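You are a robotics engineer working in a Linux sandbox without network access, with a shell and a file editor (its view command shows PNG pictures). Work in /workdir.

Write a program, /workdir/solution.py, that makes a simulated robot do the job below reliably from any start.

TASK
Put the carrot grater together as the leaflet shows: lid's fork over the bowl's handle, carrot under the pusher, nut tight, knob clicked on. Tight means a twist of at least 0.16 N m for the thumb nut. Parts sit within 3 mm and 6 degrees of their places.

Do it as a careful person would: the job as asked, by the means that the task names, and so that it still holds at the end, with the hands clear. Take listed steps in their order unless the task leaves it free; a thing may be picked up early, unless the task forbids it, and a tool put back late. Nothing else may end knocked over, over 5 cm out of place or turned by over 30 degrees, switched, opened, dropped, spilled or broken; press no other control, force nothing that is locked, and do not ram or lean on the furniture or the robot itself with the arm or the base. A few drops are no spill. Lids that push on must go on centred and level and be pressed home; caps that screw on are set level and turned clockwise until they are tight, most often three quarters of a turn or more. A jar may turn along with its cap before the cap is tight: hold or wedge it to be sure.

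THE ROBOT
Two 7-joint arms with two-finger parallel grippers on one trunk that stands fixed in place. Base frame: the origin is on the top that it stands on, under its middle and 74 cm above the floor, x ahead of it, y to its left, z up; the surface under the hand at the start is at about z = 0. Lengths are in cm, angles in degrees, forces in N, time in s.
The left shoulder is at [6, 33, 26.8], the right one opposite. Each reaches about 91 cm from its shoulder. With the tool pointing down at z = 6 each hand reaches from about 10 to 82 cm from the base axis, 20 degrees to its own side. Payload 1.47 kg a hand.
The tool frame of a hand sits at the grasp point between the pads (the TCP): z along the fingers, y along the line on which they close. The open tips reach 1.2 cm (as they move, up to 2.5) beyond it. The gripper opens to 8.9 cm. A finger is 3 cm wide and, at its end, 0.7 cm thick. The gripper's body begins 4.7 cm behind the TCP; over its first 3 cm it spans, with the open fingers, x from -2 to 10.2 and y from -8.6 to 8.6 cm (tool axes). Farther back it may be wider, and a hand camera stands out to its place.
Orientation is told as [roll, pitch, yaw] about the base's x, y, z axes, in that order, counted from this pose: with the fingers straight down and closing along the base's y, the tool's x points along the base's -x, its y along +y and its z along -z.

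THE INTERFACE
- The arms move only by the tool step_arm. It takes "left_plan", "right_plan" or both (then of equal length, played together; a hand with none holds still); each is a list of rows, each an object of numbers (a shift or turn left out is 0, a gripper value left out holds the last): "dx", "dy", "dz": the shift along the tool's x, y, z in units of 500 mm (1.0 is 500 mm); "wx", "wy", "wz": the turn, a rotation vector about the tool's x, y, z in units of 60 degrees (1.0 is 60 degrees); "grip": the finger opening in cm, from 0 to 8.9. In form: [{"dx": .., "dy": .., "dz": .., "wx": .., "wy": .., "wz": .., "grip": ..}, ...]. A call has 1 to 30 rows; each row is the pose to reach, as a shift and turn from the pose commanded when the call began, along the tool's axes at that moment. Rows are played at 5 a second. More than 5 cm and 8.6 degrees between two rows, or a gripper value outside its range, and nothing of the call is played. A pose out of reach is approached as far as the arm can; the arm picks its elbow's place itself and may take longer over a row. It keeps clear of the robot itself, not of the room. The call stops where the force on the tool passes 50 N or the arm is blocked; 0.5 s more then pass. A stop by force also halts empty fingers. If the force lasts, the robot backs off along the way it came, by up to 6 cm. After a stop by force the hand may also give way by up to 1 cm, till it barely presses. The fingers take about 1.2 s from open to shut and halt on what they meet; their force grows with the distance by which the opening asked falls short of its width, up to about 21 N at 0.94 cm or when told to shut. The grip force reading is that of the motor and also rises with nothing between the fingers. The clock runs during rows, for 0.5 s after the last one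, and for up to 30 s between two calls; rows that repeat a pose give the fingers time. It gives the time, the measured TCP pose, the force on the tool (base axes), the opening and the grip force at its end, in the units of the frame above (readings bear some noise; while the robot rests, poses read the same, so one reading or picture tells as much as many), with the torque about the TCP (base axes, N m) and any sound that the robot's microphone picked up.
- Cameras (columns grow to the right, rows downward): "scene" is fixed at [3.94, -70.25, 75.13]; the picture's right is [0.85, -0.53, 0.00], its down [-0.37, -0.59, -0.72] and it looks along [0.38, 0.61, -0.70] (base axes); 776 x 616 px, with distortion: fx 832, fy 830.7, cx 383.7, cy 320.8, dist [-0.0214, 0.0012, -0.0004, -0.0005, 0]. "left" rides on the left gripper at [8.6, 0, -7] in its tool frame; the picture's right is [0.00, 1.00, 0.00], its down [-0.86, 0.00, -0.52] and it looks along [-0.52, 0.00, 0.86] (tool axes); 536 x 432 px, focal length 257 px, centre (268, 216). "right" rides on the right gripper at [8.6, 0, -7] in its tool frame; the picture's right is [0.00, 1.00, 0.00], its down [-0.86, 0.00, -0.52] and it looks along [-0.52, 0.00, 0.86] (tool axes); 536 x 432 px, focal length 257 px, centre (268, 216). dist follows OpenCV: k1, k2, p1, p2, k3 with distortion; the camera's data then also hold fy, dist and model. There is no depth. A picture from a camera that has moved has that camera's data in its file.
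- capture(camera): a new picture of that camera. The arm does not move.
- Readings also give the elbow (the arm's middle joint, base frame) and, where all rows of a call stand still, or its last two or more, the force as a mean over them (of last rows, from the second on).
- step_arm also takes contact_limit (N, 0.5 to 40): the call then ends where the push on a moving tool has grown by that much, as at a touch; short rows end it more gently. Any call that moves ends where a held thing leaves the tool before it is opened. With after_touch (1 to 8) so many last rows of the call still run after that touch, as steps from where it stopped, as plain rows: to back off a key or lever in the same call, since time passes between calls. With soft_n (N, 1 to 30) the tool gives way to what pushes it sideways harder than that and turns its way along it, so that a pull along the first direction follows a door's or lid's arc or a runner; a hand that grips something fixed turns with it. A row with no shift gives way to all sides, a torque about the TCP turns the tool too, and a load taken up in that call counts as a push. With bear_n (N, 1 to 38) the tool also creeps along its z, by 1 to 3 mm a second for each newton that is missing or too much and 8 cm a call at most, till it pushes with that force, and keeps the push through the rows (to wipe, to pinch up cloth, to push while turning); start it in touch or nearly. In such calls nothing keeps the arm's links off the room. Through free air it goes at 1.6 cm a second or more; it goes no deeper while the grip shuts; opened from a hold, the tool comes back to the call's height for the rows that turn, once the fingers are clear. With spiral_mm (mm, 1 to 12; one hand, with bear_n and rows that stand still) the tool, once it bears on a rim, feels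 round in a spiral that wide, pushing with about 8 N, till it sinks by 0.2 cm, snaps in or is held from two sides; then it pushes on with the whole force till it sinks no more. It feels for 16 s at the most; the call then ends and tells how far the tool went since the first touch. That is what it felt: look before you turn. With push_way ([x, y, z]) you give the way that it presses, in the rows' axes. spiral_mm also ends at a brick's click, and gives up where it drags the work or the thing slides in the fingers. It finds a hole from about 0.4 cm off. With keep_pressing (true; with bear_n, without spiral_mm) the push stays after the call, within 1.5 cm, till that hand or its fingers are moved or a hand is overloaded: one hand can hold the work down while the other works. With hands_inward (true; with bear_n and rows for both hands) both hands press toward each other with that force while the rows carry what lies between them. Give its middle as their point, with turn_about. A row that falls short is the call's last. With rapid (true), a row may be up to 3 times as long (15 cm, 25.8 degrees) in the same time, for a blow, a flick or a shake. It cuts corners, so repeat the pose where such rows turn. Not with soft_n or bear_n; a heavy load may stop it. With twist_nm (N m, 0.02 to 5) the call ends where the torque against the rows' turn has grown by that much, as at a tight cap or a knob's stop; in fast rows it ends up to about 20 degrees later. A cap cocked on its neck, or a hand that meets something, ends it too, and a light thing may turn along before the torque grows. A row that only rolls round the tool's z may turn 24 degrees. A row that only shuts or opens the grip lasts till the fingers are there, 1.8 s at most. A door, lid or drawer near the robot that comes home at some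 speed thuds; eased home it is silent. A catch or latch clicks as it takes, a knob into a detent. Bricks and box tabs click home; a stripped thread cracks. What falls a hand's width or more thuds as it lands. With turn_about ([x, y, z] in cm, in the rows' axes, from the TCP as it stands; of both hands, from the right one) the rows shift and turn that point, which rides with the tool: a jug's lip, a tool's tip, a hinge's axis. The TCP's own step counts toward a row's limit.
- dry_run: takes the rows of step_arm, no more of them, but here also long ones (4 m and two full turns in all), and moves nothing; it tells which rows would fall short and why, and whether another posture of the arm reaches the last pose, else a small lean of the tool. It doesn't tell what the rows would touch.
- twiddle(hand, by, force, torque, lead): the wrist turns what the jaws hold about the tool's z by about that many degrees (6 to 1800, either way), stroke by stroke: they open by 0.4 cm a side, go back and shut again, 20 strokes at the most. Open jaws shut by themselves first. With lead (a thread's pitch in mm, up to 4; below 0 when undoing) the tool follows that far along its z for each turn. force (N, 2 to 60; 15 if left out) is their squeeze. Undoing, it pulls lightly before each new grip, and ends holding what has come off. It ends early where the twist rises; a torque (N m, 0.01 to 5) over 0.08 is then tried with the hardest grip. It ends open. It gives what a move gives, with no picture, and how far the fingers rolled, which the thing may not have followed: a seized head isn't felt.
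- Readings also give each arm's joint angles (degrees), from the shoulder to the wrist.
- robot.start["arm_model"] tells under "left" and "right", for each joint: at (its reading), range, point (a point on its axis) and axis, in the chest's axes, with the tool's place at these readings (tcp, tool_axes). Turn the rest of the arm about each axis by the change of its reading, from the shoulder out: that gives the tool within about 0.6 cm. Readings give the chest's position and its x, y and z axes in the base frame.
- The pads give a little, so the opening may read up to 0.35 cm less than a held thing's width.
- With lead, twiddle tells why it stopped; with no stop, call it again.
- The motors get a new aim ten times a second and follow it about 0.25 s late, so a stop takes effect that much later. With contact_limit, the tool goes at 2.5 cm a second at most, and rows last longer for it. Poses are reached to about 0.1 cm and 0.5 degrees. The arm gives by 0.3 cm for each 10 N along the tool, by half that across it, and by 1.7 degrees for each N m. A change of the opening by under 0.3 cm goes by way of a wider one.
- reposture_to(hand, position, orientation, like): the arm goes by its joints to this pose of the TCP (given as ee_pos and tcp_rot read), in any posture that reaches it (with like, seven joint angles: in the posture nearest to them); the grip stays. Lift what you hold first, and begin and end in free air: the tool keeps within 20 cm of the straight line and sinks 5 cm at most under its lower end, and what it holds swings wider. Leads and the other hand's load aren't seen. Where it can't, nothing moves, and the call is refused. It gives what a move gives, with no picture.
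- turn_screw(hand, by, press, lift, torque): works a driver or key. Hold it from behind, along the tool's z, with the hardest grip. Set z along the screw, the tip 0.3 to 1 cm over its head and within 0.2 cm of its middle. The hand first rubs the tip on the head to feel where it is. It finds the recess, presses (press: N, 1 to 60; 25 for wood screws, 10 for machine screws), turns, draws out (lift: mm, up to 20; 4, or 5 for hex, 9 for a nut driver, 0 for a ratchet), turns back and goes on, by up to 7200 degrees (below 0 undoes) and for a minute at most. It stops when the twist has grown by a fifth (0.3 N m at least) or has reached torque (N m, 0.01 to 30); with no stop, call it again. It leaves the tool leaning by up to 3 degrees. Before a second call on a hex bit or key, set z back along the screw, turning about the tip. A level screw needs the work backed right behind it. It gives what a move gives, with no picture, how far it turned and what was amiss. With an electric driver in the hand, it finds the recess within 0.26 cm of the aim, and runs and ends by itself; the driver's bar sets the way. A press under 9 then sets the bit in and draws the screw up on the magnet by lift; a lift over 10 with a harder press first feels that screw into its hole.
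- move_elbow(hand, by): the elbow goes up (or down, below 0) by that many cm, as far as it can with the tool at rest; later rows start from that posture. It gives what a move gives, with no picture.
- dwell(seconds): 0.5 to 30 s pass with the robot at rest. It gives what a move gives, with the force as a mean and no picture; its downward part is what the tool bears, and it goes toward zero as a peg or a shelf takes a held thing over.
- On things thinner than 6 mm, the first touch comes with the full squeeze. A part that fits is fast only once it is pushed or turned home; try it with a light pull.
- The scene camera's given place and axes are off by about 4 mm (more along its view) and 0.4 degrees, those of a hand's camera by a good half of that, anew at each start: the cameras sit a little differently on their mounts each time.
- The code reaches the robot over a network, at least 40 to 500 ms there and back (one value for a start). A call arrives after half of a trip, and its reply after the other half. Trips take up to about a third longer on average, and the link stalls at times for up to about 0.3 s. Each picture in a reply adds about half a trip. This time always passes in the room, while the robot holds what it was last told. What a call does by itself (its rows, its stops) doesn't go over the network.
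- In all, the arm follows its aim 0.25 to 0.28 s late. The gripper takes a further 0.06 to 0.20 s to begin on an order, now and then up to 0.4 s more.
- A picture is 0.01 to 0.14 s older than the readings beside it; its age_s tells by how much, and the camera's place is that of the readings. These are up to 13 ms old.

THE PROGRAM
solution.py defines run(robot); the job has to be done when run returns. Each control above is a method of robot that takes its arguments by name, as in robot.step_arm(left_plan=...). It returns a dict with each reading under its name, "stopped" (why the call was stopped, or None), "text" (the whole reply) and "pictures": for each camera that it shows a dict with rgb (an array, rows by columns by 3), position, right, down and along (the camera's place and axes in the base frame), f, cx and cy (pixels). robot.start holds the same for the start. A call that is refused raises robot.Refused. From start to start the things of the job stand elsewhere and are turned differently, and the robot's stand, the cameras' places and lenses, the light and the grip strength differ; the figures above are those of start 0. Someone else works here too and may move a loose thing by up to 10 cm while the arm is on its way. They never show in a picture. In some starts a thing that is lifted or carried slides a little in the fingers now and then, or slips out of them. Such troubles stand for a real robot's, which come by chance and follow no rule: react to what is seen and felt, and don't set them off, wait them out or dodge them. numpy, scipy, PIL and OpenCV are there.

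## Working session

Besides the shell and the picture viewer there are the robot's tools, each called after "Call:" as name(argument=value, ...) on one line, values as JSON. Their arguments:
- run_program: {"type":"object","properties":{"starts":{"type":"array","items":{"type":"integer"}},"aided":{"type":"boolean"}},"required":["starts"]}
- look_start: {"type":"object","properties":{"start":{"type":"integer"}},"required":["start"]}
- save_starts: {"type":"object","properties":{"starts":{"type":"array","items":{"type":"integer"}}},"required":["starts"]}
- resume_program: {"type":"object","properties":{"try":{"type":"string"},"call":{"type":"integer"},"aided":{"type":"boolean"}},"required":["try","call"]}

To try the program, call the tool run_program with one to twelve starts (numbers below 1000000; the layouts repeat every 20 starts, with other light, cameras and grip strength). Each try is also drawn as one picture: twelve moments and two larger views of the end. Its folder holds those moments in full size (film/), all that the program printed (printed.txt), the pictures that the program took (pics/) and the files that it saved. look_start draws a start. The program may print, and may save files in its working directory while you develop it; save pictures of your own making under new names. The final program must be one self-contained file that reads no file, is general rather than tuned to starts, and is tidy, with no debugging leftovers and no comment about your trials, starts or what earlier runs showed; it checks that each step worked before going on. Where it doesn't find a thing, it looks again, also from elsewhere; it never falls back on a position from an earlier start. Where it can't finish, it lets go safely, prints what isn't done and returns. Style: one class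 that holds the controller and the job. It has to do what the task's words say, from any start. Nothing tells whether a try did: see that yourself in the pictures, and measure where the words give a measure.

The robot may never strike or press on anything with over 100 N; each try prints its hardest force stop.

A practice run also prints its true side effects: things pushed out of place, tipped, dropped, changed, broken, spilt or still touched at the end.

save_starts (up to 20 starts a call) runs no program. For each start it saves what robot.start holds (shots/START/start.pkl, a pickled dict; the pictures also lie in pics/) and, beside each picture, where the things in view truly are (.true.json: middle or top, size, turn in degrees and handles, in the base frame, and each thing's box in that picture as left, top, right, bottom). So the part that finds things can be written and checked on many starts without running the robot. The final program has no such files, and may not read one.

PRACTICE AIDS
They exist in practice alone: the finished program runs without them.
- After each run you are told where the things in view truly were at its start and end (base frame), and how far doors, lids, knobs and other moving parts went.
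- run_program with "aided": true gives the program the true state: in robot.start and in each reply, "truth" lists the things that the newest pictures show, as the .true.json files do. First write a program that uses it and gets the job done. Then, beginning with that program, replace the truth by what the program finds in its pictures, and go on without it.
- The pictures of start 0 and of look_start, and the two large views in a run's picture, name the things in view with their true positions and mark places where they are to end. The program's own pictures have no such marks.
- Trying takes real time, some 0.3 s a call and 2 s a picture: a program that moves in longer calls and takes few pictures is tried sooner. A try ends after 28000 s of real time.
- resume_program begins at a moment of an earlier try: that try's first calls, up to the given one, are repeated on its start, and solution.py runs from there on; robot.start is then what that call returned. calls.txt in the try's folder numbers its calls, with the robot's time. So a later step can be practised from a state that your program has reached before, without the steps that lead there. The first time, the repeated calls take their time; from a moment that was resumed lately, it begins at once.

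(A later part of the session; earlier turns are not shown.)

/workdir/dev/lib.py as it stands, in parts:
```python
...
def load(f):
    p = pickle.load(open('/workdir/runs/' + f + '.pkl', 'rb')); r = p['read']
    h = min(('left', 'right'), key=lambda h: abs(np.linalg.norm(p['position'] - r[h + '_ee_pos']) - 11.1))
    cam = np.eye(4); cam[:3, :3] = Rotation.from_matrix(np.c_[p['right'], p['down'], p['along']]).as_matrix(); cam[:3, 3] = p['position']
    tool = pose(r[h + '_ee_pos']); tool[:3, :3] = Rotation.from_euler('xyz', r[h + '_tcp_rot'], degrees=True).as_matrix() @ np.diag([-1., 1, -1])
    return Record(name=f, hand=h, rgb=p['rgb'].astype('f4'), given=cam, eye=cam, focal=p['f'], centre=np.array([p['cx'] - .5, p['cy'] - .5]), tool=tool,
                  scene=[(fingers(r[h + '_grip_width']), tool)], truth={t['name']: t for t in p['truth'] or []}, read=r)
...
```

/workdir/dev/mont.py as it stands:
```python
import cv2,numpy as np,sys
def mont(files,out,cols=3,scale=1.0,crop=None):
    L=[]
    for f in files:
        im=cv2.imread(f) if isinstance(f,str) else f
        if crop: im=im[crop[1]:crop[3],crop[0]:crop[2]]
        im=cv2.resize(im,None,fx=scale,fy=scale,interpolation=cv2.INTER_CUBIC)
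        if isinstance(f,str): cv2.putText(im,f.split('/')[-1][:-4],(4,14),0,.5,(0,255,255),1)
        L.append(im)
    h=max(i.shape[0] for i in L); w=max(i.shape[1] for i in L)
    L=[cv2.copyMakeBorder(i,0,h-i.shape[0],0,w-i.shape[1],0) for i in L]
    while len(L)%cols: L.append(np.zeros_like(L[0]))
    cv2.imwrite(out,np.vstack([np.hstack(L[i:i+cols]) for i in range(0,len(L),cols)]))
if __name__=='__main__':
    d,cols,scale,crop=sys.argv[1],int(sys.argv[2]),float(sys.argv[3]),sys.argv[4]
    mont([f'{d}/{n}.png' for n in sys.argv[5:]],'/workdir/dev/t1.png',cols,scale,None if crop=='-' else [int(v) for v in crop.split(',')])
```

```bash
cd /workdir; cat src/c_vision.py; cat dev/lib.py; cat dev/models.py
```

```text
# ---------------------------------------------------------------- fitting models to pictures
# A view holds the picture (`rgb`), the camera (`eye`, `focal`, `centre`), the pose of its hand
# (`tool`) and the other things that stood around then (`scene`).

def project(view, points):
    local = apply(inverse(view.eye), points)
    return view.focal * local[..., :2] / np.maximum(local[..., 2:], .1) + view.centre, local


def sight(view, pixels):
    rays = np.c_[(pixels - view.centre) / view.focal, np.ones(len(pixels))] @ view.eye[:3, :3].T
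    return rays / length(rays)[:, None]


def in_picture(view, pixels, margin):
    return ((pixels > margin) & (pixels < np.array(view.rgb.shape[1::-1]) - margin)).all(axis=-1)


def outline(view, form, place):
    """The edges of a thing that a view should show: where, and between which colours."""
    eye = apply(inverse(place), view.eye[:3, 3])
    edges = np.concatenate([form.edges] + [np.reshape(s.contour(eye), (-1, 4, 3)) for s in form.drawn])
    facing = np.einsum('nij,nj->ni', edges[:, 2:], eye - edges[:, 0]) > 0
    crease = facing.all(axis=1) & ((edges[:, 2] * edges[:, 3]).sum(axis=1) < .85)
    lifted = edges[:, 0] + .012 * (edges[:, 2:] * facing[..., None]).sum(axis=1)
    pixels = project(view, apply(place, edges[:, 0]))[0]
    steps = project(view, apply(place, edges[:, 0] + edges[:, 1] * .1))[0] * 10 - pixels * 10
    keep = (crease | (facing[:, 0] != facing[:, 1])) & in_picture(view, pixels, 4)
    points, pixels, steps = edges[keep, 0], pixels[keep], steps[keep]
    normals = steps[:, ::-1] * (1, -1) / (length(steps)[:, None] + 1e-9)
    direct = apply(place, lifted[keep]) - view.eye[:3, 3]
    rays = np.r_[direct / length(direct)[:, None],
                 sight(view, pixels - 1.5 * normals), sight(view, pixels + 1.5 * normals)]
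    depth, colours = (a.reshape(3, -1) for a in cast([(form, place)] + view.scene, view.eye[:3, 3], rays))
    shown = (depth[0] > length(direct) - .03) & ~(depth[1:] < length(direct) - 2.5).any(axis=0)
    return Record(points=points[shown], pixels=pixels[shown], normals=normals[shown],
                  weights=np.minimum(length(steps[shown]) / 2, 1.5), sides=colours[1:, shown].T)


def find_edges(view, edges, reach):
    """The best few edges in the picture across each expected edge: their offsets and quality."""
    offsets = np.arange(-reach - 2.5, reach + 2.6, .5)
    across, along = edges.normals[:, None], edges.normals[:, None, ::-1] * (1, -1)
    strip = 0
    for aside in (-1.2, 0, 1.2):
        spots = (edges.pixels[:, None] + offsets[:, None] * across + aside * along).astype(np.float32)
        strip = strip + cv2.remap(view.rgb, spots, None, cv2.INTER_CUBIC, borderMode=cv2.BORDER_REPLICATE) / 3
    slope = length(strip[:, 3:-1] - strip[:, 1:-3] + (strip[:, 4:] - strip[:, :-4]) / 2) / 2
    before, here, after = slope[:, 2:-4], slope[:, 3:-3], slope[:, 4:-2]
    peak = (here > before) & (here >= after)
    found = offsets[5:-5] + .25 * (before - after) / np.minimum(before - 2 * here + after, -1e-6)
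    quality = peak * here ** 2 / (here ** 2 + (3 + .025 * strip[:, 5:-5].mean(axis=2)) ** 2)
    quality *= agreement(strip[:, 2:-8], strip[:, 8:-2], edges.sides)
    best = np.argsort(-quality / (1 + (found / reach) ** 2), axis=1)[:, :4]
    return np.take_along_axis(found, best, 1), np.take_along_axis(quality, best, 1)


def edge_equations(view, edges, found, place, blur):
    """Normal equations that pull a thing (first six unknowns) and the camera onto found edges."""
    points = apply(place, edges.points)
    pixels, local = project(view, points)
    misses = found[0] - ((pixels - edges.pixels) * edges.normals).sum(axis=1)[:, None]
    beliefs = found[1] * np.exp(-.5 * (misses / blur) ** 2)
    total = beliefs.sum(axis=1)
    miss, weights = (beliefs * misses).sum(axis=1) / (total + 1e-9), edges.weights * total / (total + .15)
    pull = np.c_[edges.normals, -(edges.normals * local[:, :2]).sum(axis=1) / local[:, 2]]
    pull *= view.focal / local[:, 2:]
    outer = pull @ view.eye[:3, :3].T
    slopes = np.c_[outer, np.radians(np.cross(points - place[:3, 3], outer)),
                   -pull, -np.radians(np.cross(local, pull))]
    weighted = slopes.T * weights / blur ** 2
    return weighted @ slopes, weighted @ miss, edges.weights @ beliefs.max(axis=1)


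def fit(form, guess, views, spread, reach=6, held=False):
    """Moves a thing from `guess` onto the edges in the views.

    `spread` is the doubt in the guess along and about the outer axes. A held thing is placed in
    the frame of the hand. `support` is the share of its edges that the pictures bear out.
    """
    prior = np.diag(1 / np.square(spread))
    place, matrix, support, amount = guess, prior, 0., 0.
    for reach in [reach] + [r for r in (6, 2.5) if r < reach]:
        traced = []
        for view in views:
            frame = view.tool if held else np.eye(4)
            edges = outline(view, form, frame @ place)
            if len(edges.points):
                seen_from = Record(**{**vars(view), 'eye': inverse(frame) @ view.eye})
                traced.append((seen_from, edges, find_edges(view, edges, reach)))
        amount = sum(edges.weights.sum() for _, edges, _ in traced)
        for blur in np.geomspace(reach / 2, max(reach / 6, .7), 7):
            matrix, vector, support = prior, prior @ change(place, guess), 0.
            for view, edges, found in traced:
                a, b, borne = edge_equations(view, edges, found, place, blur)
                matrix, vector, support = matrix + a[:6, :6], vector + b[:6], support + borne
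            place = nudged(place, *np.linalg.solve(matrix, vector).reshape(2, 3))
    return Record(pose=place, doubt=np.sqrt(np.diag(np.linalg.inv(matrix))),
                  support=support / (amount + 3), amount=amount)

from scipy.spatial import cKDTree
import pickle, sys, glob, json, time
for f in ('src/a_geometry.py', 'src/c_vision.py', 'dev/models.py'): exec(open('/workdir/' + f).read())
np.set_printoptions(precision=3, suppress=True, linewidth=200)
sys.path.insert(0, '/workdir/dev')
from mont import mont
def agreement(a, b, sides): return 1
def tip(w): return np.sqrt(30.25 - (w / 2 - .8) ** 2) - 3
def fingers(w):
    t, S = tip(w), []
    for s in (-1, 1):
        S += [block(FINGER, (-1.55, 1.55), sorted((s * w / 2, s * (w / 2 + .8))), (t - 3.9, t + .05)),
              block(FINGER, (-1.4, 1.4), sorted((s * (w / 2 + .1), s * (w / 2 + 1.5))), (t - 9, t - .9)),
              block(FINGER, (-1.4, 1.4), sorted((s * (w / 2 + .1), s * (w / 2 + 4.5))), (t - 9, t - 4.8))]
    return shape(*S)
NOM = np.eye(4); NOM[:3, :3] = np.array([[0, 1, 0], [-.8558, 0, -.5173], [-.5173, 0, .8558]]).T; NOM[:3, 3] = 8.6, 0, -7
def load(f):
    p = pickle.load(open('/workdir/runs/' + f + '.pkl', 'rb')); r = p['read']
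    h = min(('left', 'right'), key=lambda h: abs(np.linalg.norm(p['position'] - r[h + '_ee_pos']) - 11.1))
    cam = np.eye(4); cam[:3, :3] = Rotation.from_matrix(np.c_[p['right'], p['down'], p['along']]).as_matrix(); cam[:3, 3] = p['position']
    tool = pose(r[h + '_ee_pos']); tool[:3, :3] = Rotation.from_euler('xyz', r[h + '_tcp_rot'], degrees=True).as_matrix() @ np.diag([-1., 1, -1])
    return Record(name=f, hand=h, rgb=p['rgb'].astype('f4'), given=cam, eye=cam, focal=p['f'], centre=np.array([p['cx'] - .5, p['cy'] - .5]), tool=tool,
                  scene=[(fingers(r[h + '_grip_width']), tool)], truth={t['name']: t for t in p['truth'] or []}, read=r)
def draw(view, form, place, scale=4, pad=12, size=None):
    e = outline(view, form, place)
    if not len(e.points): return np.zeros((10, 10, 3), 'u1')
    lo = np.maximum(e.pixels.min(0) - pad, 0).astype(int); hi = (e.pixels.max(0) + pad).astype(int)
    if size: scale = size / (hi - lo).max()
    im = cv2.resize(view.rgb[lo[1]:hi[1], lo[0]:hi[0], ::-1].clip(0, 255).astype('u1'), None, fx=scale, fy=scale, interpolation=cv2.INTER_CUBIC)
    for p in e.pixels: cv2.circle(im, tuple(np.round(((p - lo + .5) * scale - .5) * 16).astype(int)), 16, (255, 0, 255), -1, cv2.LINE_AA, 4)
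    return im
def bundle(name, T, views, mounts, free=(), cams=True, source='given', spread=(1, 1, 1, 1, 1, 10), rounds=(6, 3, 2.5, 2), focal=False, quiet=False):
    """dev: joint fit of pose(s), mounts and dimensions. T: one pose or a list (one per view group)"""
    d = D[name]; hands = sorted({v.hand for v in views})
    Ts = T if isinstance(T, list) else [T]
    n = 6 * len(Ts) + 6 * len(hands) + len(free); G = list(Ts)
    for reach in rounds:
        form = build(name, d); tr = []; alt = {k: build(name, {**d, k: d[k] + .004}) for k in free}
        for v in views:
            v.eye = (v.given if source == 'given' else v.tool @ NOM) @ mounts[v.hand]
            g = getattr(v, 'group', 0); e = outline(v, form, Ts[g]); e.d = []
            for k in free:
                e2 = outline(v, alt[k], Ts[g])
                j = cKDTree(e2.points).query(e.points)[1]; dd = e2.points[j] - e.points; dd[length(dd) > .012] = 0
                e.d.append(dd / .004)
            tr.append((v, g, e, find_edges(v, e, reach)))
        for blur in np.geomspace(reach / 2, max(reach / 6, .6), 7):
            A = np.eye(n) * 1e-6; b = np.zeros(n); res = []
            for g in range(len(Ts)):
                P = 1 / np.square(spread); A[6 * g:6 * g + 6, 6 * g:6 * g + 6] += np.diag(P); b[6 * g:6 * g + 6] += P * change(Ts[g], G[g])
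            o = 6 * len(Ts)
            for i in range(len(hands)): A[o + 6 * i:o + 6 * i + 6, o + 6 * i:o + 6 * i + 6] += np.eye(6) * (10 if cams else 1e10)
            for i in range(len(free)): A[n - 1 - i, n - 1 - i] += 300
            for v, g, e, found in tr:
                v.eye = (v.given if source == 'given' else v.tool @ NOM) @ mounts[v.hand]
                pts = apply(Ts[g], e.points); px, X = project(v, pts)
                m = found[0] - ((px - e.pixels) * e.normals).sum(1)[:, None]; B = found[1] * np.exp(-.5 * (m / blur) ** 2); t = B.sum(1)
                miss = (B * m).sum(1) / (t + 1e-9); w = e.weights * t / (t + .15)
                pull = np.c_[e.normals, -(e.normals * X[:, :2]).sum(1) / X[:, 2]] * v.focal / X[:, 2:]; out = pull @ v.eye[:3, :3].T
                J = np.zeros((len(w), n)); J[:, 6 * g:6 * g + 6] = np.c_[out, np.radians(np.cross(pts - Ts[g][:3, 3], out))]
                i = o + 6 * hands.index(v.hand); J[:, i:i + 6] = np.c_[-pull, -np.radians(np.cross(X, pull))]
                for i, dd in enumerate(e.d): J[:, n - len(free) + i] = (out * (dd @ Ts[g][:3, :3].T)).sum(1)
                A += (J.T * w) @ J / blur ** 2; b += (J.T * w) @ miss / blur ** 2
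                res.append((np.sqrt(w @ miss ** 2 / w.sum()), e.weights @ B.max(1) / e.weights.sum()))
            x = np.linalg.solve(A, b)
            for g in range(len(Ts)): Ts[g] = nudged(Ts[g], x[6 * g:6 * g + 3], x[6 * g + 3:6 * g + 6])
            for i, h in enumerate(hands): mounts[h] = mounts[h] @ pose(*x[o + 6 * i:o + 6 * i + 6].reshape(2, 3))
            for i, k in enumerate(free):
                d[k] += x[n - len(free) + i]
                for v, g, e, found in tr: e.points = e.points + e.d[i] * x[n - len(free) + i]
    sd = np.sqrt(np.diag(np.linalg.inv(A)))
    if not quiet:
        for T_ in Ts: print(name, change(np.eye(4), T_))
        print('  rms', np.mean(res, 0), np.array(res)[:, 0])
        if cams:
            for i, h in enumerate(hands): print('  ', h, change(np.eye(4), mounts[h]), 'sd', sd[o + 6 * i:o + 6 * i + 6])
        if free: print('  ', ', '.join(f'{k}={d[k]:.3f}±{s:.3f}' for k, s in zip(free, sd[n - len(free):])))
    return Ts if isinstance(T, list) else Ts[0]
D = dict(
 bowl=dict(ro=8.02, ri=7.62, h=6.6, fl=1.1, fl0=.8, fr=7.3, pr=.48, ph=4.0, hx=10.75, hy=.9, h0=4.9, h1=6.4, z0=.6, r0=7.5),
 spindle=dict(sr=1., f0=3.7, f1=4., fr=1.8, q=.62, q1=5.4, r=.6, r1=12.8, s=.4, s1=14., t=.3, t1=15.4),
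 disc=dict(r=6.95, t=.3, hr=1.5, h=1.5, q=.66),
 lid=dict(r=8.2, p0=1.2, p1=1.5, br=1.15, bb=.65, b1=2.5, cr=1.9, cb=1.55, c1=5.4, cx=-4.6, f0=8.1, f1=9.6, fy=1.3, fz=.9, fz1=1.5),
 carrot=dict(r=1.4, h=3.8),
 pusher=dict(r=1.45, c0=3.3, cr=1.9, h=4.4),
 crank=dict(r=1.2, h=1.2, q=.43, x1=6.7, y=.7, b0=0., b1=1.1, pr=.38, px=6., p1=2.6),
 nut=dict(ro=1.3, ri=1.12, h=1.4, b=.35),
 knob=dict(r=1.2, s=2.2, r2=1.05, s2=2.7, r3=.65, h=3.),
)
def build(name, d):
    d = Record(**d)
    if name == 'bowl': return shape(lathe(WHITE, [(d.ri, d.z0), (d.ro, d.z0), (d.ro, d.h), (d.ri, d.h)]), rod(WHITE, d.ri + .05, d.z0, d.fl), rod(STEEL, d.pr, d.fl0, d.ph), block(GREEN, (8., d.hx), (-d.hy, d.hy), (d.h0, d.h1)))
    if name == 'spindle': return shape(rod(WHITE, d.sr, 0, d.f0), rod(WHITE, d.fr, d.f0, d.f1), square(WHITE, d.q, d.f1, d.q1), rod(WHITE, d.r, d.q1, d.r1), square(STEEL, d.s, d.r1, d.s1), rod(STEEL, d.t, d.s1, d.t1))
    if name == 'disc': return shape(rod(STEEL, d.r, 0, d.t), rod(ORANGE, d.hr, d.t, d.h), marks=[square(ORANGE, d.q, d.h, d.h)])
    if name == 'lid': return shape(rod(GREEN, d.br, d.p1, d.b1, d.bb), rod(GREEN, d.cr, d.p1, d.c1, d.cb, d.cx), block(GREEN, (d.f0, d.f1), (-d.fy, d.fy), (d.fz, d.fz1)), marks=[rod(CLEAR, d.r, d.p0, d.p1)])
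    if name == 'carrot': return shape(rod(ORANGE, d.r, 0, d.h))
    if name == 'pusher': return shape(rod(WHITE, d.r, 0, d.c0), rod(WHITE, d.cr, d.c0, d.h))
    if name == 'crank': return shape(rod(ORANGE, d.r, 0, d.h), block(ORANGE, (.9, d.x1), (-d.y, d.y), (d.b0, d.b1)), rod(STEEL, d.pr, d.b1, d.p1, x=d.px), marks=[square(ORANGE, d.q, d.h, d.h)])
    if name == 'nut': return shape(prism(BLACK, [((d.ro, d.ri)[i % 2] * np.cos(i * np.pi / 8), (d.ro, d.ri)[i % 2] * np.sin(i * np.pi / 8)) for i in range(16)], 0, d.h), marks=[rod(BLACK, d.b, d.h - .01, d.h)])
    if name == 'knob': return shape(lathe(GREEN, [(0, 0), (d.r, 0), (d.r, d.s), (d.r2, d.s2), (d.r3, d.h), (0, d.h)]))
```

```bash
cd /workdir; cat dev/e1.py; cat dev/mont.py; cat dev/kin.py; cat dev/base.py; cat solution.py | head -80; cat shots/0/pics/*right*.true.json | head -60; ls shots/0 shots/0/pics
```

```text
exec(open('/workdir/dev/lib.py').read())
V = [load(f'026_start0/rb{i}') for i in range(10)] + [load(f'026_start0/lb{i}') for i in (0, 1, 6, 7, 8, 9)]
M = dict(left=np.eye(4), right=np.eye(4))
T = pose((39.2, 3, 1), (0, 0, -90))
T = bundle('bowl', T, V, M, source='tool', rounds=(10, 6, 3), quiet=True)
T = bundle('bowl', T, V, M, free='ri fl pr ph hx hy h0 h1 ro z0'.split(), source='tool', rounds=(4, 3, 2))
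pickle.dump(M, open('dev/M0.pkl', 'wb'))
form = build('bowl', D['bowl'])
mont([draw(V[i], form, T, size=620) for i in (0, 3, 6, 8, 9, 14)], 'dev/t1.png', 3)
for source in ('given', 'tool'):
    M2 = {h: inverse(np.mean([inverse(v.tool @ NOM) @ v.given for v in V if v.hand == h], 0)) @ M[h] if source == 'given' else M[h] for h in M}
    T2 = bundle('bowl', T, V, M2, source=source, rounds=(3, 2))
    for v in V:
        t = time.time(); r = fit(form, T2, [v], (1, 1, 1, .01, .01, .01), 3)
        print(v.name, change(T2, r.pose)[:3], v.eye[:3, :3].T @ change(T2, r.pose)[:3], r.doubt[:3], round(time.time() - t, 2))
import cv2,numpy as np,sys
def mont(files,out,cols=3,scale=1.0,crop=None):
    L=[]
    for f in files:
        im=cv2.imread(f) if isinstance(f,str) else f
        if crop: im=im[crop[1]:crop[3],crop[0]:crop[2]]
        im=cv2.resize(im,None,fx=scale,fy=scale,interpolation=cv2.INTER_CUBIC)
        if isinstance(f,str): cv2.putText(im,f.split('/')[-1][:-4],(4,14),0,.5,(0,255,255),1)
        L.append(im)
    h=max(i.shape[0] for i in L); w=max(i.shape[1] for i in L)
    L=[cv2.copyMakeBorder(i,0,h-i.shape[0],0,w-i.shape[1],0) for i in L]
    while len(L)%cols: L.append(np.zeros_like(L[0]))
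    cv2.imwrite(out,np.vstack([np.hstack(L[i:i+cols]) for i in range(0,len(L),cols)]))
if __name__=='__main__':
    d,cols,scale,crop=sys.argv[1],int(sys.argv[2]),float(sys.argv[3]),sys.argv[4]
    mont([f'{d}/{n}.png' for n in sys.argv[5:]],'/workdir/dev/t1.png',cols,scale,None if crop=='-' else [int(v) for v in crop.split(',')])
class Kin:
    def __init__(s, m, chest=(0, 0, 26.8)):
        s.at = np.array(m['at']); s.lo, s.hi = np.array(m['range']).T
        s.pt = np.array(m['point']) + chest; s.ax = np.array(m['axis']); s.ax /= np.linalg.norm(s.ax, axis=1)[:, None]
        s.tcp = np.array(m['tcp']) + chest; s.R = np.array(m['tool_axes']).T
    def fk(s, q):
        R, t = np.eye(3), np.zeros(3); P, A = [], []
        Rs = Rot.from_rotvec(s.ax * np.radians(np.array(q) - s.at)[:, None]).as_matrix()
        for i in range(7):
            P.append(R @ s.pt[i] + t); A.append(R @ s.ax[i])
            t = t + R @ (s.pt[i] - Rs[i] @ s.pt[i]); R = R @ Rs[i]
        return R @ s.tcp + t, R @ s.R, np.array(P), np.array(A)
    def ik(s, p, R, q, n=80):
        q = np.array(q, float)
        for i in range(n):
            c, C, P, A = s.fk(q)
            e = np.r_[(p - c) / 30, Rot.from_matrix(R @ C.T).as_rotvec()]
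            J = np.vstack([np.cross(A, c - P).T / 30, A.T, [0, 0, .05, 0, 0, 0, 0]])
            d = np.linalg.solve(J.T @ J + 1e-3 * np.eye(7), J.T @ np.r_[e, -.05 * np.radians(q[2])])
            q += np.degrees(d / max(1, np.abs(d).max() / .4))
        q[6] = (q[6] + 180) % 360 - 180
        return q, np.linalg.norm(e)
def tool(heading, tilt):
    """camera side toward heading (deg); tilt>0: the tool leans toward the camera side (camera low)"""
    return rv([0, 0, heading + 180]) @ rv([0, -tilt, 0]) @ R0
import numpy as np, cv2, pickle, json
from scipy.spatial.transform import Rotation as Rot
R0 = np.diag([-1., 1., -1.])
def rpy(r): return Rot.from_euler('xyz', r, degrees=True).as_matrix() @ R0
def rv(v): return Rot.from_rotvec(v, degrees=True).as_matrix()
class B:
    def __init__(s, robot):
        s.r = robot; s.last = robot.start; s.n = 0; s.verbose = True
        s.cmd = {h: s.pose(h) for h in ('left', 'right')}
    def pose(s, h): return np.array(s.last[h + '_ee_pos']), rpy(s.last[h + '_tcp_rot'])
    def note(s, out, tag=''):
        if 'left_ee_pos' in out: s.last = out
        return out
    def rows(s, h, p, R, grip=None, step=4.5, astep=8., hold=0):
        p0, Ra = s.cmd[h]
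        d = Ra.T @ (np.array(p, float) - p0); w = Rot.from_matrix(Ra.T @ R).as_rotvec(degrees=True)
        n = max(1, int(np.ceil(max(np.linalg.norm(d) / step, np.linalg.norm(w) / astep))))
        rows = []
        for i in list(range(1, n + 1)) + [n] * hold:
            f = i / n
            row = dict(zip(('dx', 'dy', 'dz', 'wx', 'wy', 'wz'), map(float, np.r_[d * f / 50, w * f / 60])))
            if grip is not None: row['grip'] = grip
            rows.append(row)
        return rows, d, w
    def go(s, h, p, R=None, grip=None, step=4.5, astep=8., hold=0, **kw):
        p0, Ra = s.cmd[h]; p = np.array(p, float)
        R = Ra if R is None else R
        rows, d, w = s.rows(h, p, R, grip, step, astep, hold)
        if len(rows) > 30:
            s.go(h, p0 + Ra @ d * .5, Ra @ rv(w * .5), grip, step, astep, 0, **kw)
            return s.go(h, p, R, grip, step, astep, hold, **kw)
        out = s.note(s.r.step_arm(**{h + '_plan': rows}, **kw))
        q, Q = s.pose(h)
        s.cmd[h] = (p, R)
        e = Rot.from_matrix(Q @ R.T).as_rotvec(degrees=True)
        if out['stopped'] or np.linalg.norm(q - p) > 1 or np.linalg.norm(e) > 3: s.cmd[h] = (q, Q)
        extra = [l for l in out['text'].split('\n') if not l.startswith(('time', 'left', 'right', 'chest'))]
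        if s.verbose: print('go', h, np.round(p, 2), 'err', np.round(q - p, 2), np.round(e, 1), 'F', out[h + '_wrist_force'], 'T', out[h + '_torque'], 'g', out[h + '_grip_width'], out['stopped'], 't', out['time'], extra or '')
        return out
    def exact(s, h, p, R=None, n=3, tol=.03):
        p = np.array(p, float); R = s.cmd[h][1] if R is None else R
        for i in range(n):
            q, Q = s.pose(h); c, C = s.cmd[h]
            e = Rot.from_matrix(Q @ R.T).as_rotvec(degrees=True)
            print('   exact', np.round(q - p, 2), np.round(e, 2))
            if np.linalg.norm(q - p) < tol and np.linalg.norm(e) < .2: break
            v, s.verbose = s.verbose, False
            s.go(h, c + p - q, R @ Q.T @ C, hold=2)
            s.verbose = v
        q, Q = s.pose(h); print('   exact end', np.round(q - p, 2), np.round(Rot.from_matrix(Q @ R.T).as_rotvec(degrees=True), 2))
    def grip(s, h, g):
        out = s.note(s.r.step_arm(**{h + '_plan': [{'grip': g}]}))
        print('grip', h, g, out[h + '_grip_width'], out[h + '_gripper_force'], 'F', out[h + '_wrist_force'], 't', out['time'], out['stopped'])
        return out
    def shot(s, cam, name):
        out = s.r.capture(camera=cam)
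        p = dict(out['pictures'][cam]); p['truth'] = out.get('truth')
        p['read'] = {k: v for k, v in s.last.items() if k not in ('pictures', 'text', 'truth', 'arm_model')}
        pickle.dump(p, open(name + '.pkl', 'wb'))
        cv2.imwrite(name + '.png', p['rgb'][:, :, ::-1])
        return out
def cam_pose(eye, at, up=None):
    """tool pose such that the hand camera is at eye looking at 'at'; picture's down along 'up' hint"""
    a = np.array(at, float) - eye; a /= np.linalg.norm(a)
    dn = np.array(up, float); dn = dn - a * (dn @ a); dn /= np.linalg.norm(dn)
    rt = np.cross(dn, a)
    C = np.array([[0, 1, 0], [-.8556, 0, -.5176], [-.5176, 0, .8556]]).T
    R = np.c_[rt, dn, a] @ C.T
    u, _, v = np.linalg.svd(R); R = u @ v
    return np.array(eye) - R @ np.array([8.6, 0, -7]), R
def look(at, az, el, dist):
    at = np.array(at, float)
    hd = np.array([np.cos(np.radians(az)), np.sin(np.radians(az)), 0])
    eye = at - hd * dist * np.cos(np.radians(el)) + np.array([0, 0, dist * np.sin(np.radians(el))])
    return cam_pose(eye, at, hd * np.sin(np.radians(el)) + np.array([0, 0, np.cos(np.radians(el))]))
def brief(out, h):
    extra = [l for l in out['text'].split('\n') if not l.startswith(('time', 'left_', 'right_', 'chest')) and 'joints allow' not in l]
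    return f"{out[h + '_ee_pos']} {out[h + '_tcp_rot']} F {out[h + '_wrist_force']} T {out[h + '_torque']} g {out[h + '_grip_width']} t {out['time']} {extra}"
class C(B):
    def tr(s, name, cam='scene'):
        out = s.r.capture(camera=cam)
        r = [t for t in out['truth'] if any(n in t['name'] for n in name.split(','))]
        print('   TRUE', [(t['name'], t['centre'], t['yaw'], t['tilt'], t['foot_top_z']) for t in r]); return r[0] if r else None
    def call(s, h, rows, **kw):
        out = s.note(s.r.step_arm(**{h + '_plan': rows}, **kw)); s.cmd[h] = s.pose(h)
        print('call', kw, brief(out, h)); return out
    def spiral(s, h, n=6, mm=4):
        return s.call(h, [{}] * 3, bear_n=n, spiral_mm=mm, push_way=[float(v) for v in s.cmd[h][1].T @ [0, 0, -1]])
    def down(s, h, d, step=.5, lim=6, **kw):
        v, s.verbose = s.verbose, False
        out = s.go(h, s.cmd[h][0] - [0, 0, d], step=step, contact_limit=lim, **kw); s.verbose = v
        print('down', d, brief(out, h)[:200]); return out
    def up(s, h, d):
        v, s.verbose = s.verbose, False
        s.go(h, s.cmd[h][0] + [0, 0, d], step=2); s.verbose = v
    def repo(s, h, p, R, like=None):
        o = Rot.from_matrix(R @ R0).as_euler('xyz', degrees=True)
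        kw = {'like': like} if like else {}
        out = s.note(s.r.reposture_to(hand=h, position=[float(v) for v in p], orientation=[float(v) for v in o], **kw)); s.cmd[h] = (np.array(p, float), R)
        print('repo', brief(out, h), out[h + '_joint angles'])
import numpy as np, cv2, pickle, json
from scipy.spatial.transform import Rotation as Rot
R0 = np.diag([-1., 1., -1.])
def rpy(r): return Rot.from_euler('xyz', r, degrees=True).as_matrix() @ R0
def rv(v): return Rot.from_rotvec(v, degrees=True).as_matrix()
class B:
    def __init__(s, robot):
        s.r = robot; s.last = robot.start; s.n = 0; s.verbose = True
        s.cmd = {h: s.pose(h) for h in ('left', 'right')}
    def pose(s, h): return np.array(s.last[h + '_ee_pos']), rpy(s.last[h + '_tcp_rot'])
    def note(s, out, tag=''):
        if 'left_ee_pos' in out: s.last = out
        return out
    def rows(s, h, p, R, grip=None, step=4.5, astep=8., hold=0):
        p0, Ra = s.cmd[h]
        d = Ra.T @ (np.array(p, float) - p0); w = Rot.from_matrix(Ra.T @ R).as_rotvec(degrees=True)
        n = max(1, int(np.ceil(max(np.linalg.norm(d) / step, np.linalg.norm(w) / astep))))
        rows = []
        for i in list(range(1, n + 1)) + [n] * hold:
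            f = i / n
            row = dict(zip(('dx', 'dy', 'dz', 'wx', 'wy', 'wz'), map(float, np.r_[d * f / 50, w * f / 60])))
            if grip is not None: row['grip'] = grip
            rows.append(row)
        return rows, d, w
    def go(s, h, p, R=None, grip=None, step=4.5, astep=8., hold=0, **kw):
        p0, Ra = s.cmd[h]; p = np.array(p, float)
        R = Ra if R is None else R
        rows, d, w = s.rows(h, p, R, grip, step, astep, hold)
        if len(rows) > 30:
            s.go(h, p0 + Ra @ d * .5, Ra @ rv(w * .5), grip, step, astep, 0, **kw)
            return s.go(h, p, R, grip, step, astep, hold, **kw)
        out = s.note(s.r.step_arm(**{h + '_plan': rows}, **kw))
        q, Q = s.pose(h)
        s.cmd[h] = (p, R)
        e = Rot.from_matrix(Q @ R.T).as_rotvec(degrees=True)
        if out['stopped'] or np.linalg.norm(q - p) > 1 or np.linalg.norm(e) > 3: s.cmd[h] = (q, Q)
        extra = [l for l in out['text'].split('\n') if not l.startswith(('time', 'left', 'right', 'chest'))]
        if s.verbose: print('go', h, np.round(p, 2), 'err', np.round(q - p, 2), np.round(e, 1), 'F', out[h + '_wrist_force'], 'T', out[h + '_torque'], 'g', out[h + '_grip_width'], out['stopped'], 't', out['time'], extra or '')
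        return out
    def exact(s, h, p, R=None, n=3, tol=.03):
        p = np.array(p, float); R = s.cmd[h][1] if R is None else R
        for i in range(n):
            q, Q = s.pose(h); c, C = s.cmd[h]
            e = Rot.from_matrix(Q @ R.T).as_rotvec(degrees=True)
            print('   exact', np.round(q - p, 2), np.round(e, 2))
            if np.linalg.norm(q - p) < tol and np.linalg.norm(e) < .2: break
            v, s.verbose = s.verbose, False
            s.go(h, c + p - q, R @ Q.T @ C, hold=2)
            s.verbose = v
        q, Q = s.pose(h); print('   exact end', np.round(q - p, 2), np.round(Rot.from_matrix(Q @ R.T).as_rotvec(degrees=True), 2))
    def grip(s, h, g):
        out = s.note(s.r.step_arm(**{h + '_plan': [{'grip': g}]}))
        print('grip', h, g, out[h + '_grip_width'], out[h + '_gripper_force'], 'F', out[h + '_wrist_force'], 't', out['time'], out['stopped'])
        return out
    def shot(s, cam, name):
        out = s.r.capture(camera=cam)
        p = dict(out['pictures'][cam]); p['truth'] = out.get('truth')
        p['read'] = {k: v for k, v in s.last.items() if k not in ('pictures', 'text', 'truth', 'arm_model')}
        pickle.dump(p, open(name + '.pkl', 'wb'))
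        cv2.imwrite(name + '.png', p['rgb'][:, :, ::-1])
        return out
def cam_pose(eye, at, up=None):
    """tool pose such that the hand camera is at eye looking at 'at'; picture's down along 'up' hint"""
    a = np.array(at, float) - eye; a /= np.linalg.norm(a)
    dn = np.array(up, float); dn = dn - a * (dn @ a); dn /= np.linalg.norm(dn)
    rt = np.cross(dn, a)
    C = np.array([[0, 1, 0], [-.8556, 0, -.5176], [-.5176, 0, .8556]]).T
    R = np.c_[rt, dn, a] @ C.T
    u, _, v = np.linalg.svd(R); R = u @ v
    return np.array(eye) - R @ np.array([8.6, 0, -7]), R
def look(at, az, el, dist):
    at = np.array(at, float)
    hd = np.array([np.cos(np.radians(az)), np.sin(np.radians(az)), 0])
    eye = at - hd * dist * np.cos(np.radians(el)) + np.array([0, 0, dist * np.sin(np.radians(el))])
    return cam_pose(eye, at, hd * np.sin(np.radians(el)) + np.array([0, 0, np.cos(np.radians(el))]))
def brief(out, h):
    extra = [l for l in out['text'].split('\n') if not l.startswith(('time', 'left_', 'right_', 'chest')) and 'joints allow' not in l]
    return f"{out[h + '_ee_pos']} {out[h + '_tcp_rot']} F {out[h + '_wrist_force']} T {out[h + '_torque']} g {out[h + '_grip_width']} t {out['time']} {extra}"
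class C(B):
    def tr(s, name, cam='scene'):
{"time_s": 0.0, "things": [{"name": "drive spindle", "centre": [52.2, 33.5, 8.7], "size": [3.6, 3.6, 15.4], "yaw": 103.0, "tilt": 0, "foot_top_z": [1.0, 16.4], "box": [495, 215, 536, 249]}, {"name": "grating disc", "centre": [41.7, -26.9, 1.8], "size": [13.9, 13.9, 1.5], "yaw": -39.0, "tilt": 0, "foot_top_z": [1.0, 2.5], "box": [55, 105, 159, 203]}, {"name": "grater lid", "centre": [25.4, 27.6, 3.7], "size": [17.8, 16.4, 5.4], "yaw": 84.0, "tilt": 0, "foot_top_z": [1.0, 6.4], "box": [482, 0, 536, 95]}, {"name": "carrot piece", "centre": [17.2, -26.6, 1.3], "size": [2.8, 2.8, 3.8], "yaw": 88.0, "tilt": 88, "foot_top_z": [-0.4, 3.0]}, {"name": "food pusher", "centre": [24.1, 3.8, 3.2], "size": [3.8, 3.8, 4.4], "yaw": -155.0, "tilt": 0, "foot_top_z": [1.0, 5.4], "box": [331, 0, 371, 14]}, {"name": "crank arm", "centre": [22.9, -9.0, 2.3], "size": [7.9, 2.4, 2.6], "yaw": 55.0, "tilt": 0, "foot_top_z": [1.0, 3.6], "box": [234, 0, 257, 14]}, {"name": "thumb nut", "centre": [50.5, -2.7, 1.7], "size": [2.6, 2.6, 1.4], "yaw": 158.0, "tilt": 0, "foot_top_z": [1.0, 2.4], "box": [271, 205, 287, 223]}, {"name": "crank knob", "centre": [25.2, -30.8, 1.5], "size": [2.4, 2.4, 3.0], "yaw": 59.0, "tilt": 0, "foot_top_z": [0.0, 3.0], "box": [0, 0, 43, 24]}, {"name": "grater bowl", "centre": [39.2, 1.6, 4.3], "size": [18.8, 16.1, 6.6], "yaw": -90.0, "tilt": 0, "foot_top_z": [1.0, 7.6], "box": [238, 73, 405, 215]}, {"name": "grater board", "centre": [37.2, 3.0, 1.9], "size": [62.0, 32.0, 3.8], "yaw": -90.0, "tilt": 0, "foot_top_z": [0.0, 3.8], "box": [48, 0, 536, 226]}, {"name": "leaflet", "centre": [64.2, 3.0, 13.3], "size": [42.0, 19.3, 26.5], "yaw": -90.0, "tilt": 0, "foot_top_z": [0.0, 26.5], "box": [154, 230, 489, 432]}]}shots/0:
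pics
start.pkl

shots/0/pics:
000_left.json
000_left.png
000_left.true.json
000_right.json
000_right.png
000_right.true.json
000_scene.json
000_scene.png
000_scene.true.json
```

View /workdir/start0/pics/000_scene.png

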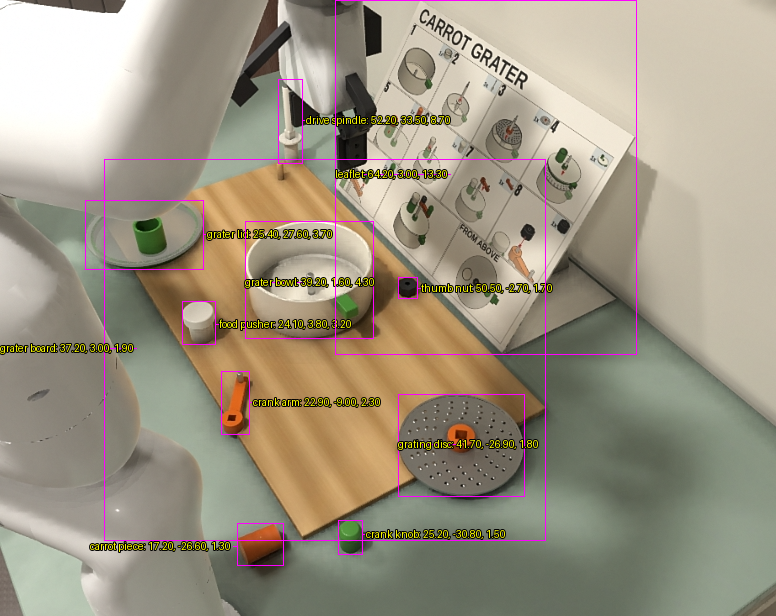

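```bash
cd /workdir; cat > dev/layouts.py <<'E'
import json,glob
L={}
for s in range(20):
    T={}
    for f in glob.glob(f'/workdir/shots/{s}/pics/*.true.json'):
        for t in json.load(open(f))['things']: T[t['name']]=t
    L[s]=T
if __name__=='__main__':
    for s,T in L.items():
        print(s,' | '.join(f"{n.split()[-1] if n.split()[0] not in('carrot','crank') or 'knob' in n else n.split()[0]} {t['centre'][0]:.0f},{t['centre'][1]:.0f},{t['foot_top_z'][0]:.1f}"+(f" y{t['yaw']:.0f}" if n in('crank arm','grater lid') or t['tilt']>20 else '')+(f" T{t['tilt']}" if t['tilt'] else '') for n,t in sorted(T.items()) if n not in('grater board',)))
E
python3 dev/layouts.py; ls runs/026_start0 runs/004_start0 runs/005_start0 runs/010_start0 runs/020_start0 | grep -v png | tr '\n' ' '
```

```text
0 carrot 17,-27,-0.4 y88 T88 | crank 23,-9,1.0 y55 | knob 25,-31,0.0 | spindle 52,34,1.0 | pusher 24,4,1.0 | bowl 39,2,1.0 | lid 25,28,1.0 y84 | disc 42,-27,1.0 | leaflet 64,3,0.0 | nut 50,-3,1.0
1 carrot 23,-5,1.0 | crank 23,-13,1.0 y-100 | knob 28,-6,1.0 | spindle 51,11,1.0 | pusher 55,36,0.0 | bowl 39,2,1.0 | lid 38,33,1.0 y-26 | disc 36,-30,-0.2 T7 | leaflet 65,2,0.0 | nut 17,-23,0.0
2 carrot 16,-32,0.0 | crank 25,-14,1.0 y-134 | knob 22,-41,1.0 | spindle 57,16,0.0 | pusher 48,19,1.0 | bowl 39,-13,1.0 | lid 26,13,1.0 y-63 | disc 35,-36,1.0 | leaflet 64,-12,0.0 | nut 18,-18,0.0
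3 carrot 17,-30,-0.4 y100 T88 | crank 15,-12,0.0 y-23 | knob 24,-35,0.0 | spindle 51,31,0.0 | pusher 56,25,0.0 | bowl 39,-3,1.0 | lid 29,22,1.0 y-107 | disc 44,-30,1.0 | leaflet 64,-2,0.0 | nut 34,-18,1.0
4 carrot 14,6,0.0 | crank 23,1,1.0 y73 | knob 28,1,1.0 | spindle 41,29,1.0 | pusher 43,22,1.0 | bowl 39,2,1.0 | lid 26,28,1.0 y-166 | disc 30,-28,-0.3 T8 | leaflet 64,3,0.0 | nut 12,-6,0.0
5 carrot 29,-52,0.0 | crank 14,-25,0.0 y-47 | knob 18,-42,0.0 | spindle 44,14,1.0 | pusher 47,-4,1.0 | bowl 39,-18,1.0 | lid 27,4,1.0 y-19 | disc 50,-48,1.0 | leaflet 64,-17,0.0 | nut 27,-21,1.0
6 carrot 24,-35,1.0 | crank 12,-22,0.0 y-149 | knob 20,-7,-0.4 y80 T87 | spindle 52,22,1.0 | pusher 47,9,1.0 | bowl 39,-8,1.0 | lid 27,16,1.0 y22 | disc 45,-30,1.0 | leaflet 64,-7,0.0 | nut 32,-24,1.0
7 carrot 18,-38,-0.7 y-85 T88 | crank 17,-29,0.0 y-82 | knob 20,-45,0.0 | spindle 52,27,-1.7 y-126 T98 | pusher 46,-4,1.0 | bowl 39,-18,1.0 | lid 31,12,1.0 y-82 | disc 30,-49,-0.1 T7 | leaflet 64,-18,0.0 | nut 24,-24,1.0
8 carrot 8,-9,0.0 | crank 13,-25,0.0 y100 | knob 24,-13,1.0 | spindle 50,34,0.0 | pusher 31,17,1.0 | bowl 34,2,1.0 | lid 31,36,-0.3 y116 T6 | disc 39,-37,0.0 | leaflet 59,-6,68.0 | nut 47,-14,1.0
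9 crank 41,-53,0.0 y150 | knob 19,-36,0.0 | spindle 54,15,0.0 | pusher 23,-18,1.0 | bowl 39,-18,1.0 | lid 27,8,1.0 y-59 | disc 44,-37,1.0 | leaflet 65,-18,0.0 | nut 19,-28,0.0
10 carrot 21,-51,0.0 | crank 29,-41,1.0 y-50 | spindle 50,11,1.0 | pusher 29,-5,1.0 | bowl 39,-18,1.0 | lid 30,10,1.0 y15 | disc 45,-44,1.0 | leaflet 65,-17,0.0 | nut 26,-16,1.0
11 carrot 22,-14,1.0 | crank 22,0,1.0 y-45 | knob 23,-29,1.0 | spindle 49,41,-1.8 y40 T98 | pusher 51,23,1.0 | bowl 39,-3,1.0 | lid 36,24,1.0 y-174 | disc 46,-34,-0.1 T7 | leaflet 65,-0,0.0 | nut 14,-11,0.0
12 carrot 51,-11,1.0 | crank 13,-23,0.0 y-45 | knob 24,-25,1.0 | spindle 24,6,1.0 | pusher 25,-0,1.0 | bowl 39,-3,1.0 | lid 29,26,1.0 y-128 | disc 32,-38,-0.2 T5 | leaflet 65,-3,0.0 | nut 28,-20,1.0
13 carrot 31,-52,-0.7 y-2 T88 | crank 23,-32,1.0 y-49 | knob 24,-47,1.0 | spindle 51,5,1.0 | pusher 58,10,0.0 | bowl 39,-18,1.0 | lid 24,6,1.0 y-12 | disc 43,-41,1.0 | leaflet 65,-20,0.0 | nut 26,-8,1.0
14 carrot 17,3,-0.4 y93 T88 | crank 24,-13,1.0 y-17 | knob 18,-7,0.0 | spindle 56,38,0.0 | pusher 48,21,1.0 | bowl 39,7,1.0 | lid 28,34,1.0 y132 | disc 42,-26,-0.3 T6 | leaflet 64,-1,68.0 | nut 28,-20,1.0
runs/004_start0: arm40.pkl arm90.pkl bowl50.pkl bowl90.pkl calls.txt disc40.pkl disc90.pkl film knob40.pkl lid40.pkl lid90.pkl pics printed.txt push40.pkl solution.py spin40.pkl spin60.pkl  runs/005_start0: above.pkl after.pkl calls.txt film in.pkl own.pkl pics printed.txt side0.pkl side1.pkl side2.pkl solution.py under.pkl  runs/010_start0: calls.txt film l5.pkl l6.pkl l7.pkl l8.pkl pics printed.txt solution.py  runs/020_start0: calls.txt film k0.pkl k1.pkl pics printed.txt solution.py  runs/026_start0: calls.txt film lb0.pkl lb1.pkl lb2.pkl lb3.pkl lb4.pkl lb5.pkl lb6.pkl lb7.pkl lb8.pkl lb9.pkl ll0.pkl ll1.pkl ll2.pkl ll3.pkl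 lp0.pkl lp1.pkl lp2.pkl pics printed.txt ra0.pkl ra1.pkl ra2.pkl rb0.pkl rb1.pkl rb2.pkl rb3.pkl rb4.pkl rb5.pkl rb6.pkl rb7.pkl rb8.pkl rb9.pkl rd0.pkl rd1.pkl rd2.pkl rk0.pkl rk1.pkl rk2.pkl rn0.pkl rn1.pkl solution.py Traceback (most recent call last):
  File "/workdir/dev/layouts.py", line 10, in <module>
    print(s,' | '.join(f"{n.split()[-1] if n.split()[0] not in('carrot','crank') or 'knob' in n else n.split()[0]} {t['centre'][0]:.0f},{t['centre'][1]:.0f},{t['foot_top_z'][0]:.1f}"+(f" y{t['yaw']:.0f}" if n in('crank arm','grater lid') or t['tilt']>20 else '')+(f" T{t['tilt']}" if t['tilt'] else '') for n,t in sorted(T.items()) if n not in('grater board',)))
            ~~~~~~~~~~^^^^^^^^^^^^^^^^^^^^^^^^^^^^^^^^^^^^^^^^^^^^^^^^^^^^^^^^^^^^^^^^^^^^^^^^^^^^^^^^^^^^^^^^^^^^^^^^^^^^^^^^^^^^^^^^^^^^^^^^^^^^^^^^^^^^^^^^^^^^^^^^^^^^^^^^^^^^^^^^^^^^^^^^^^^^^^^^^^^^^^^^^^^^^^^^^^^^^^^^^^^^^^^^^^^^^^^^^^^^^^^^^^^^^^^^^^^^^^^^^^^^^^^^^^^^^^^^^^^^^^^^^^^^^^^^^^^^^^^^^^^^^^^^^^^^^^^^^^^^^^^^^^^^^^^^^^^^^^^^^^^^^^^^^^^^^^^^^^^
  File "/workdir/dev/layouts.py", line 10, in <genexpr>
    print(s,' | '.join(f"{n.split()[-1] if n.split()[0] not in('carrot','crank') or 'knob' in n else n.split()[0]} {t['centre'][0]:.0f},{t['centre'][1]:.0f},{t['foot_top_z'][0]:.1f}"+(f" y{t['yaw']:.0f}" if n in('crank arm','grater lid') or t['tilt']>20 else '')+(f" T{t['tilt']}" if t['tilt'] else '') for n,t in sorted(T.items()) if n not in('grater board',)))
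                                                                                                                                                              ~^^^^^^^^^^^^^^
KeyError: 'foot_top_z'
```

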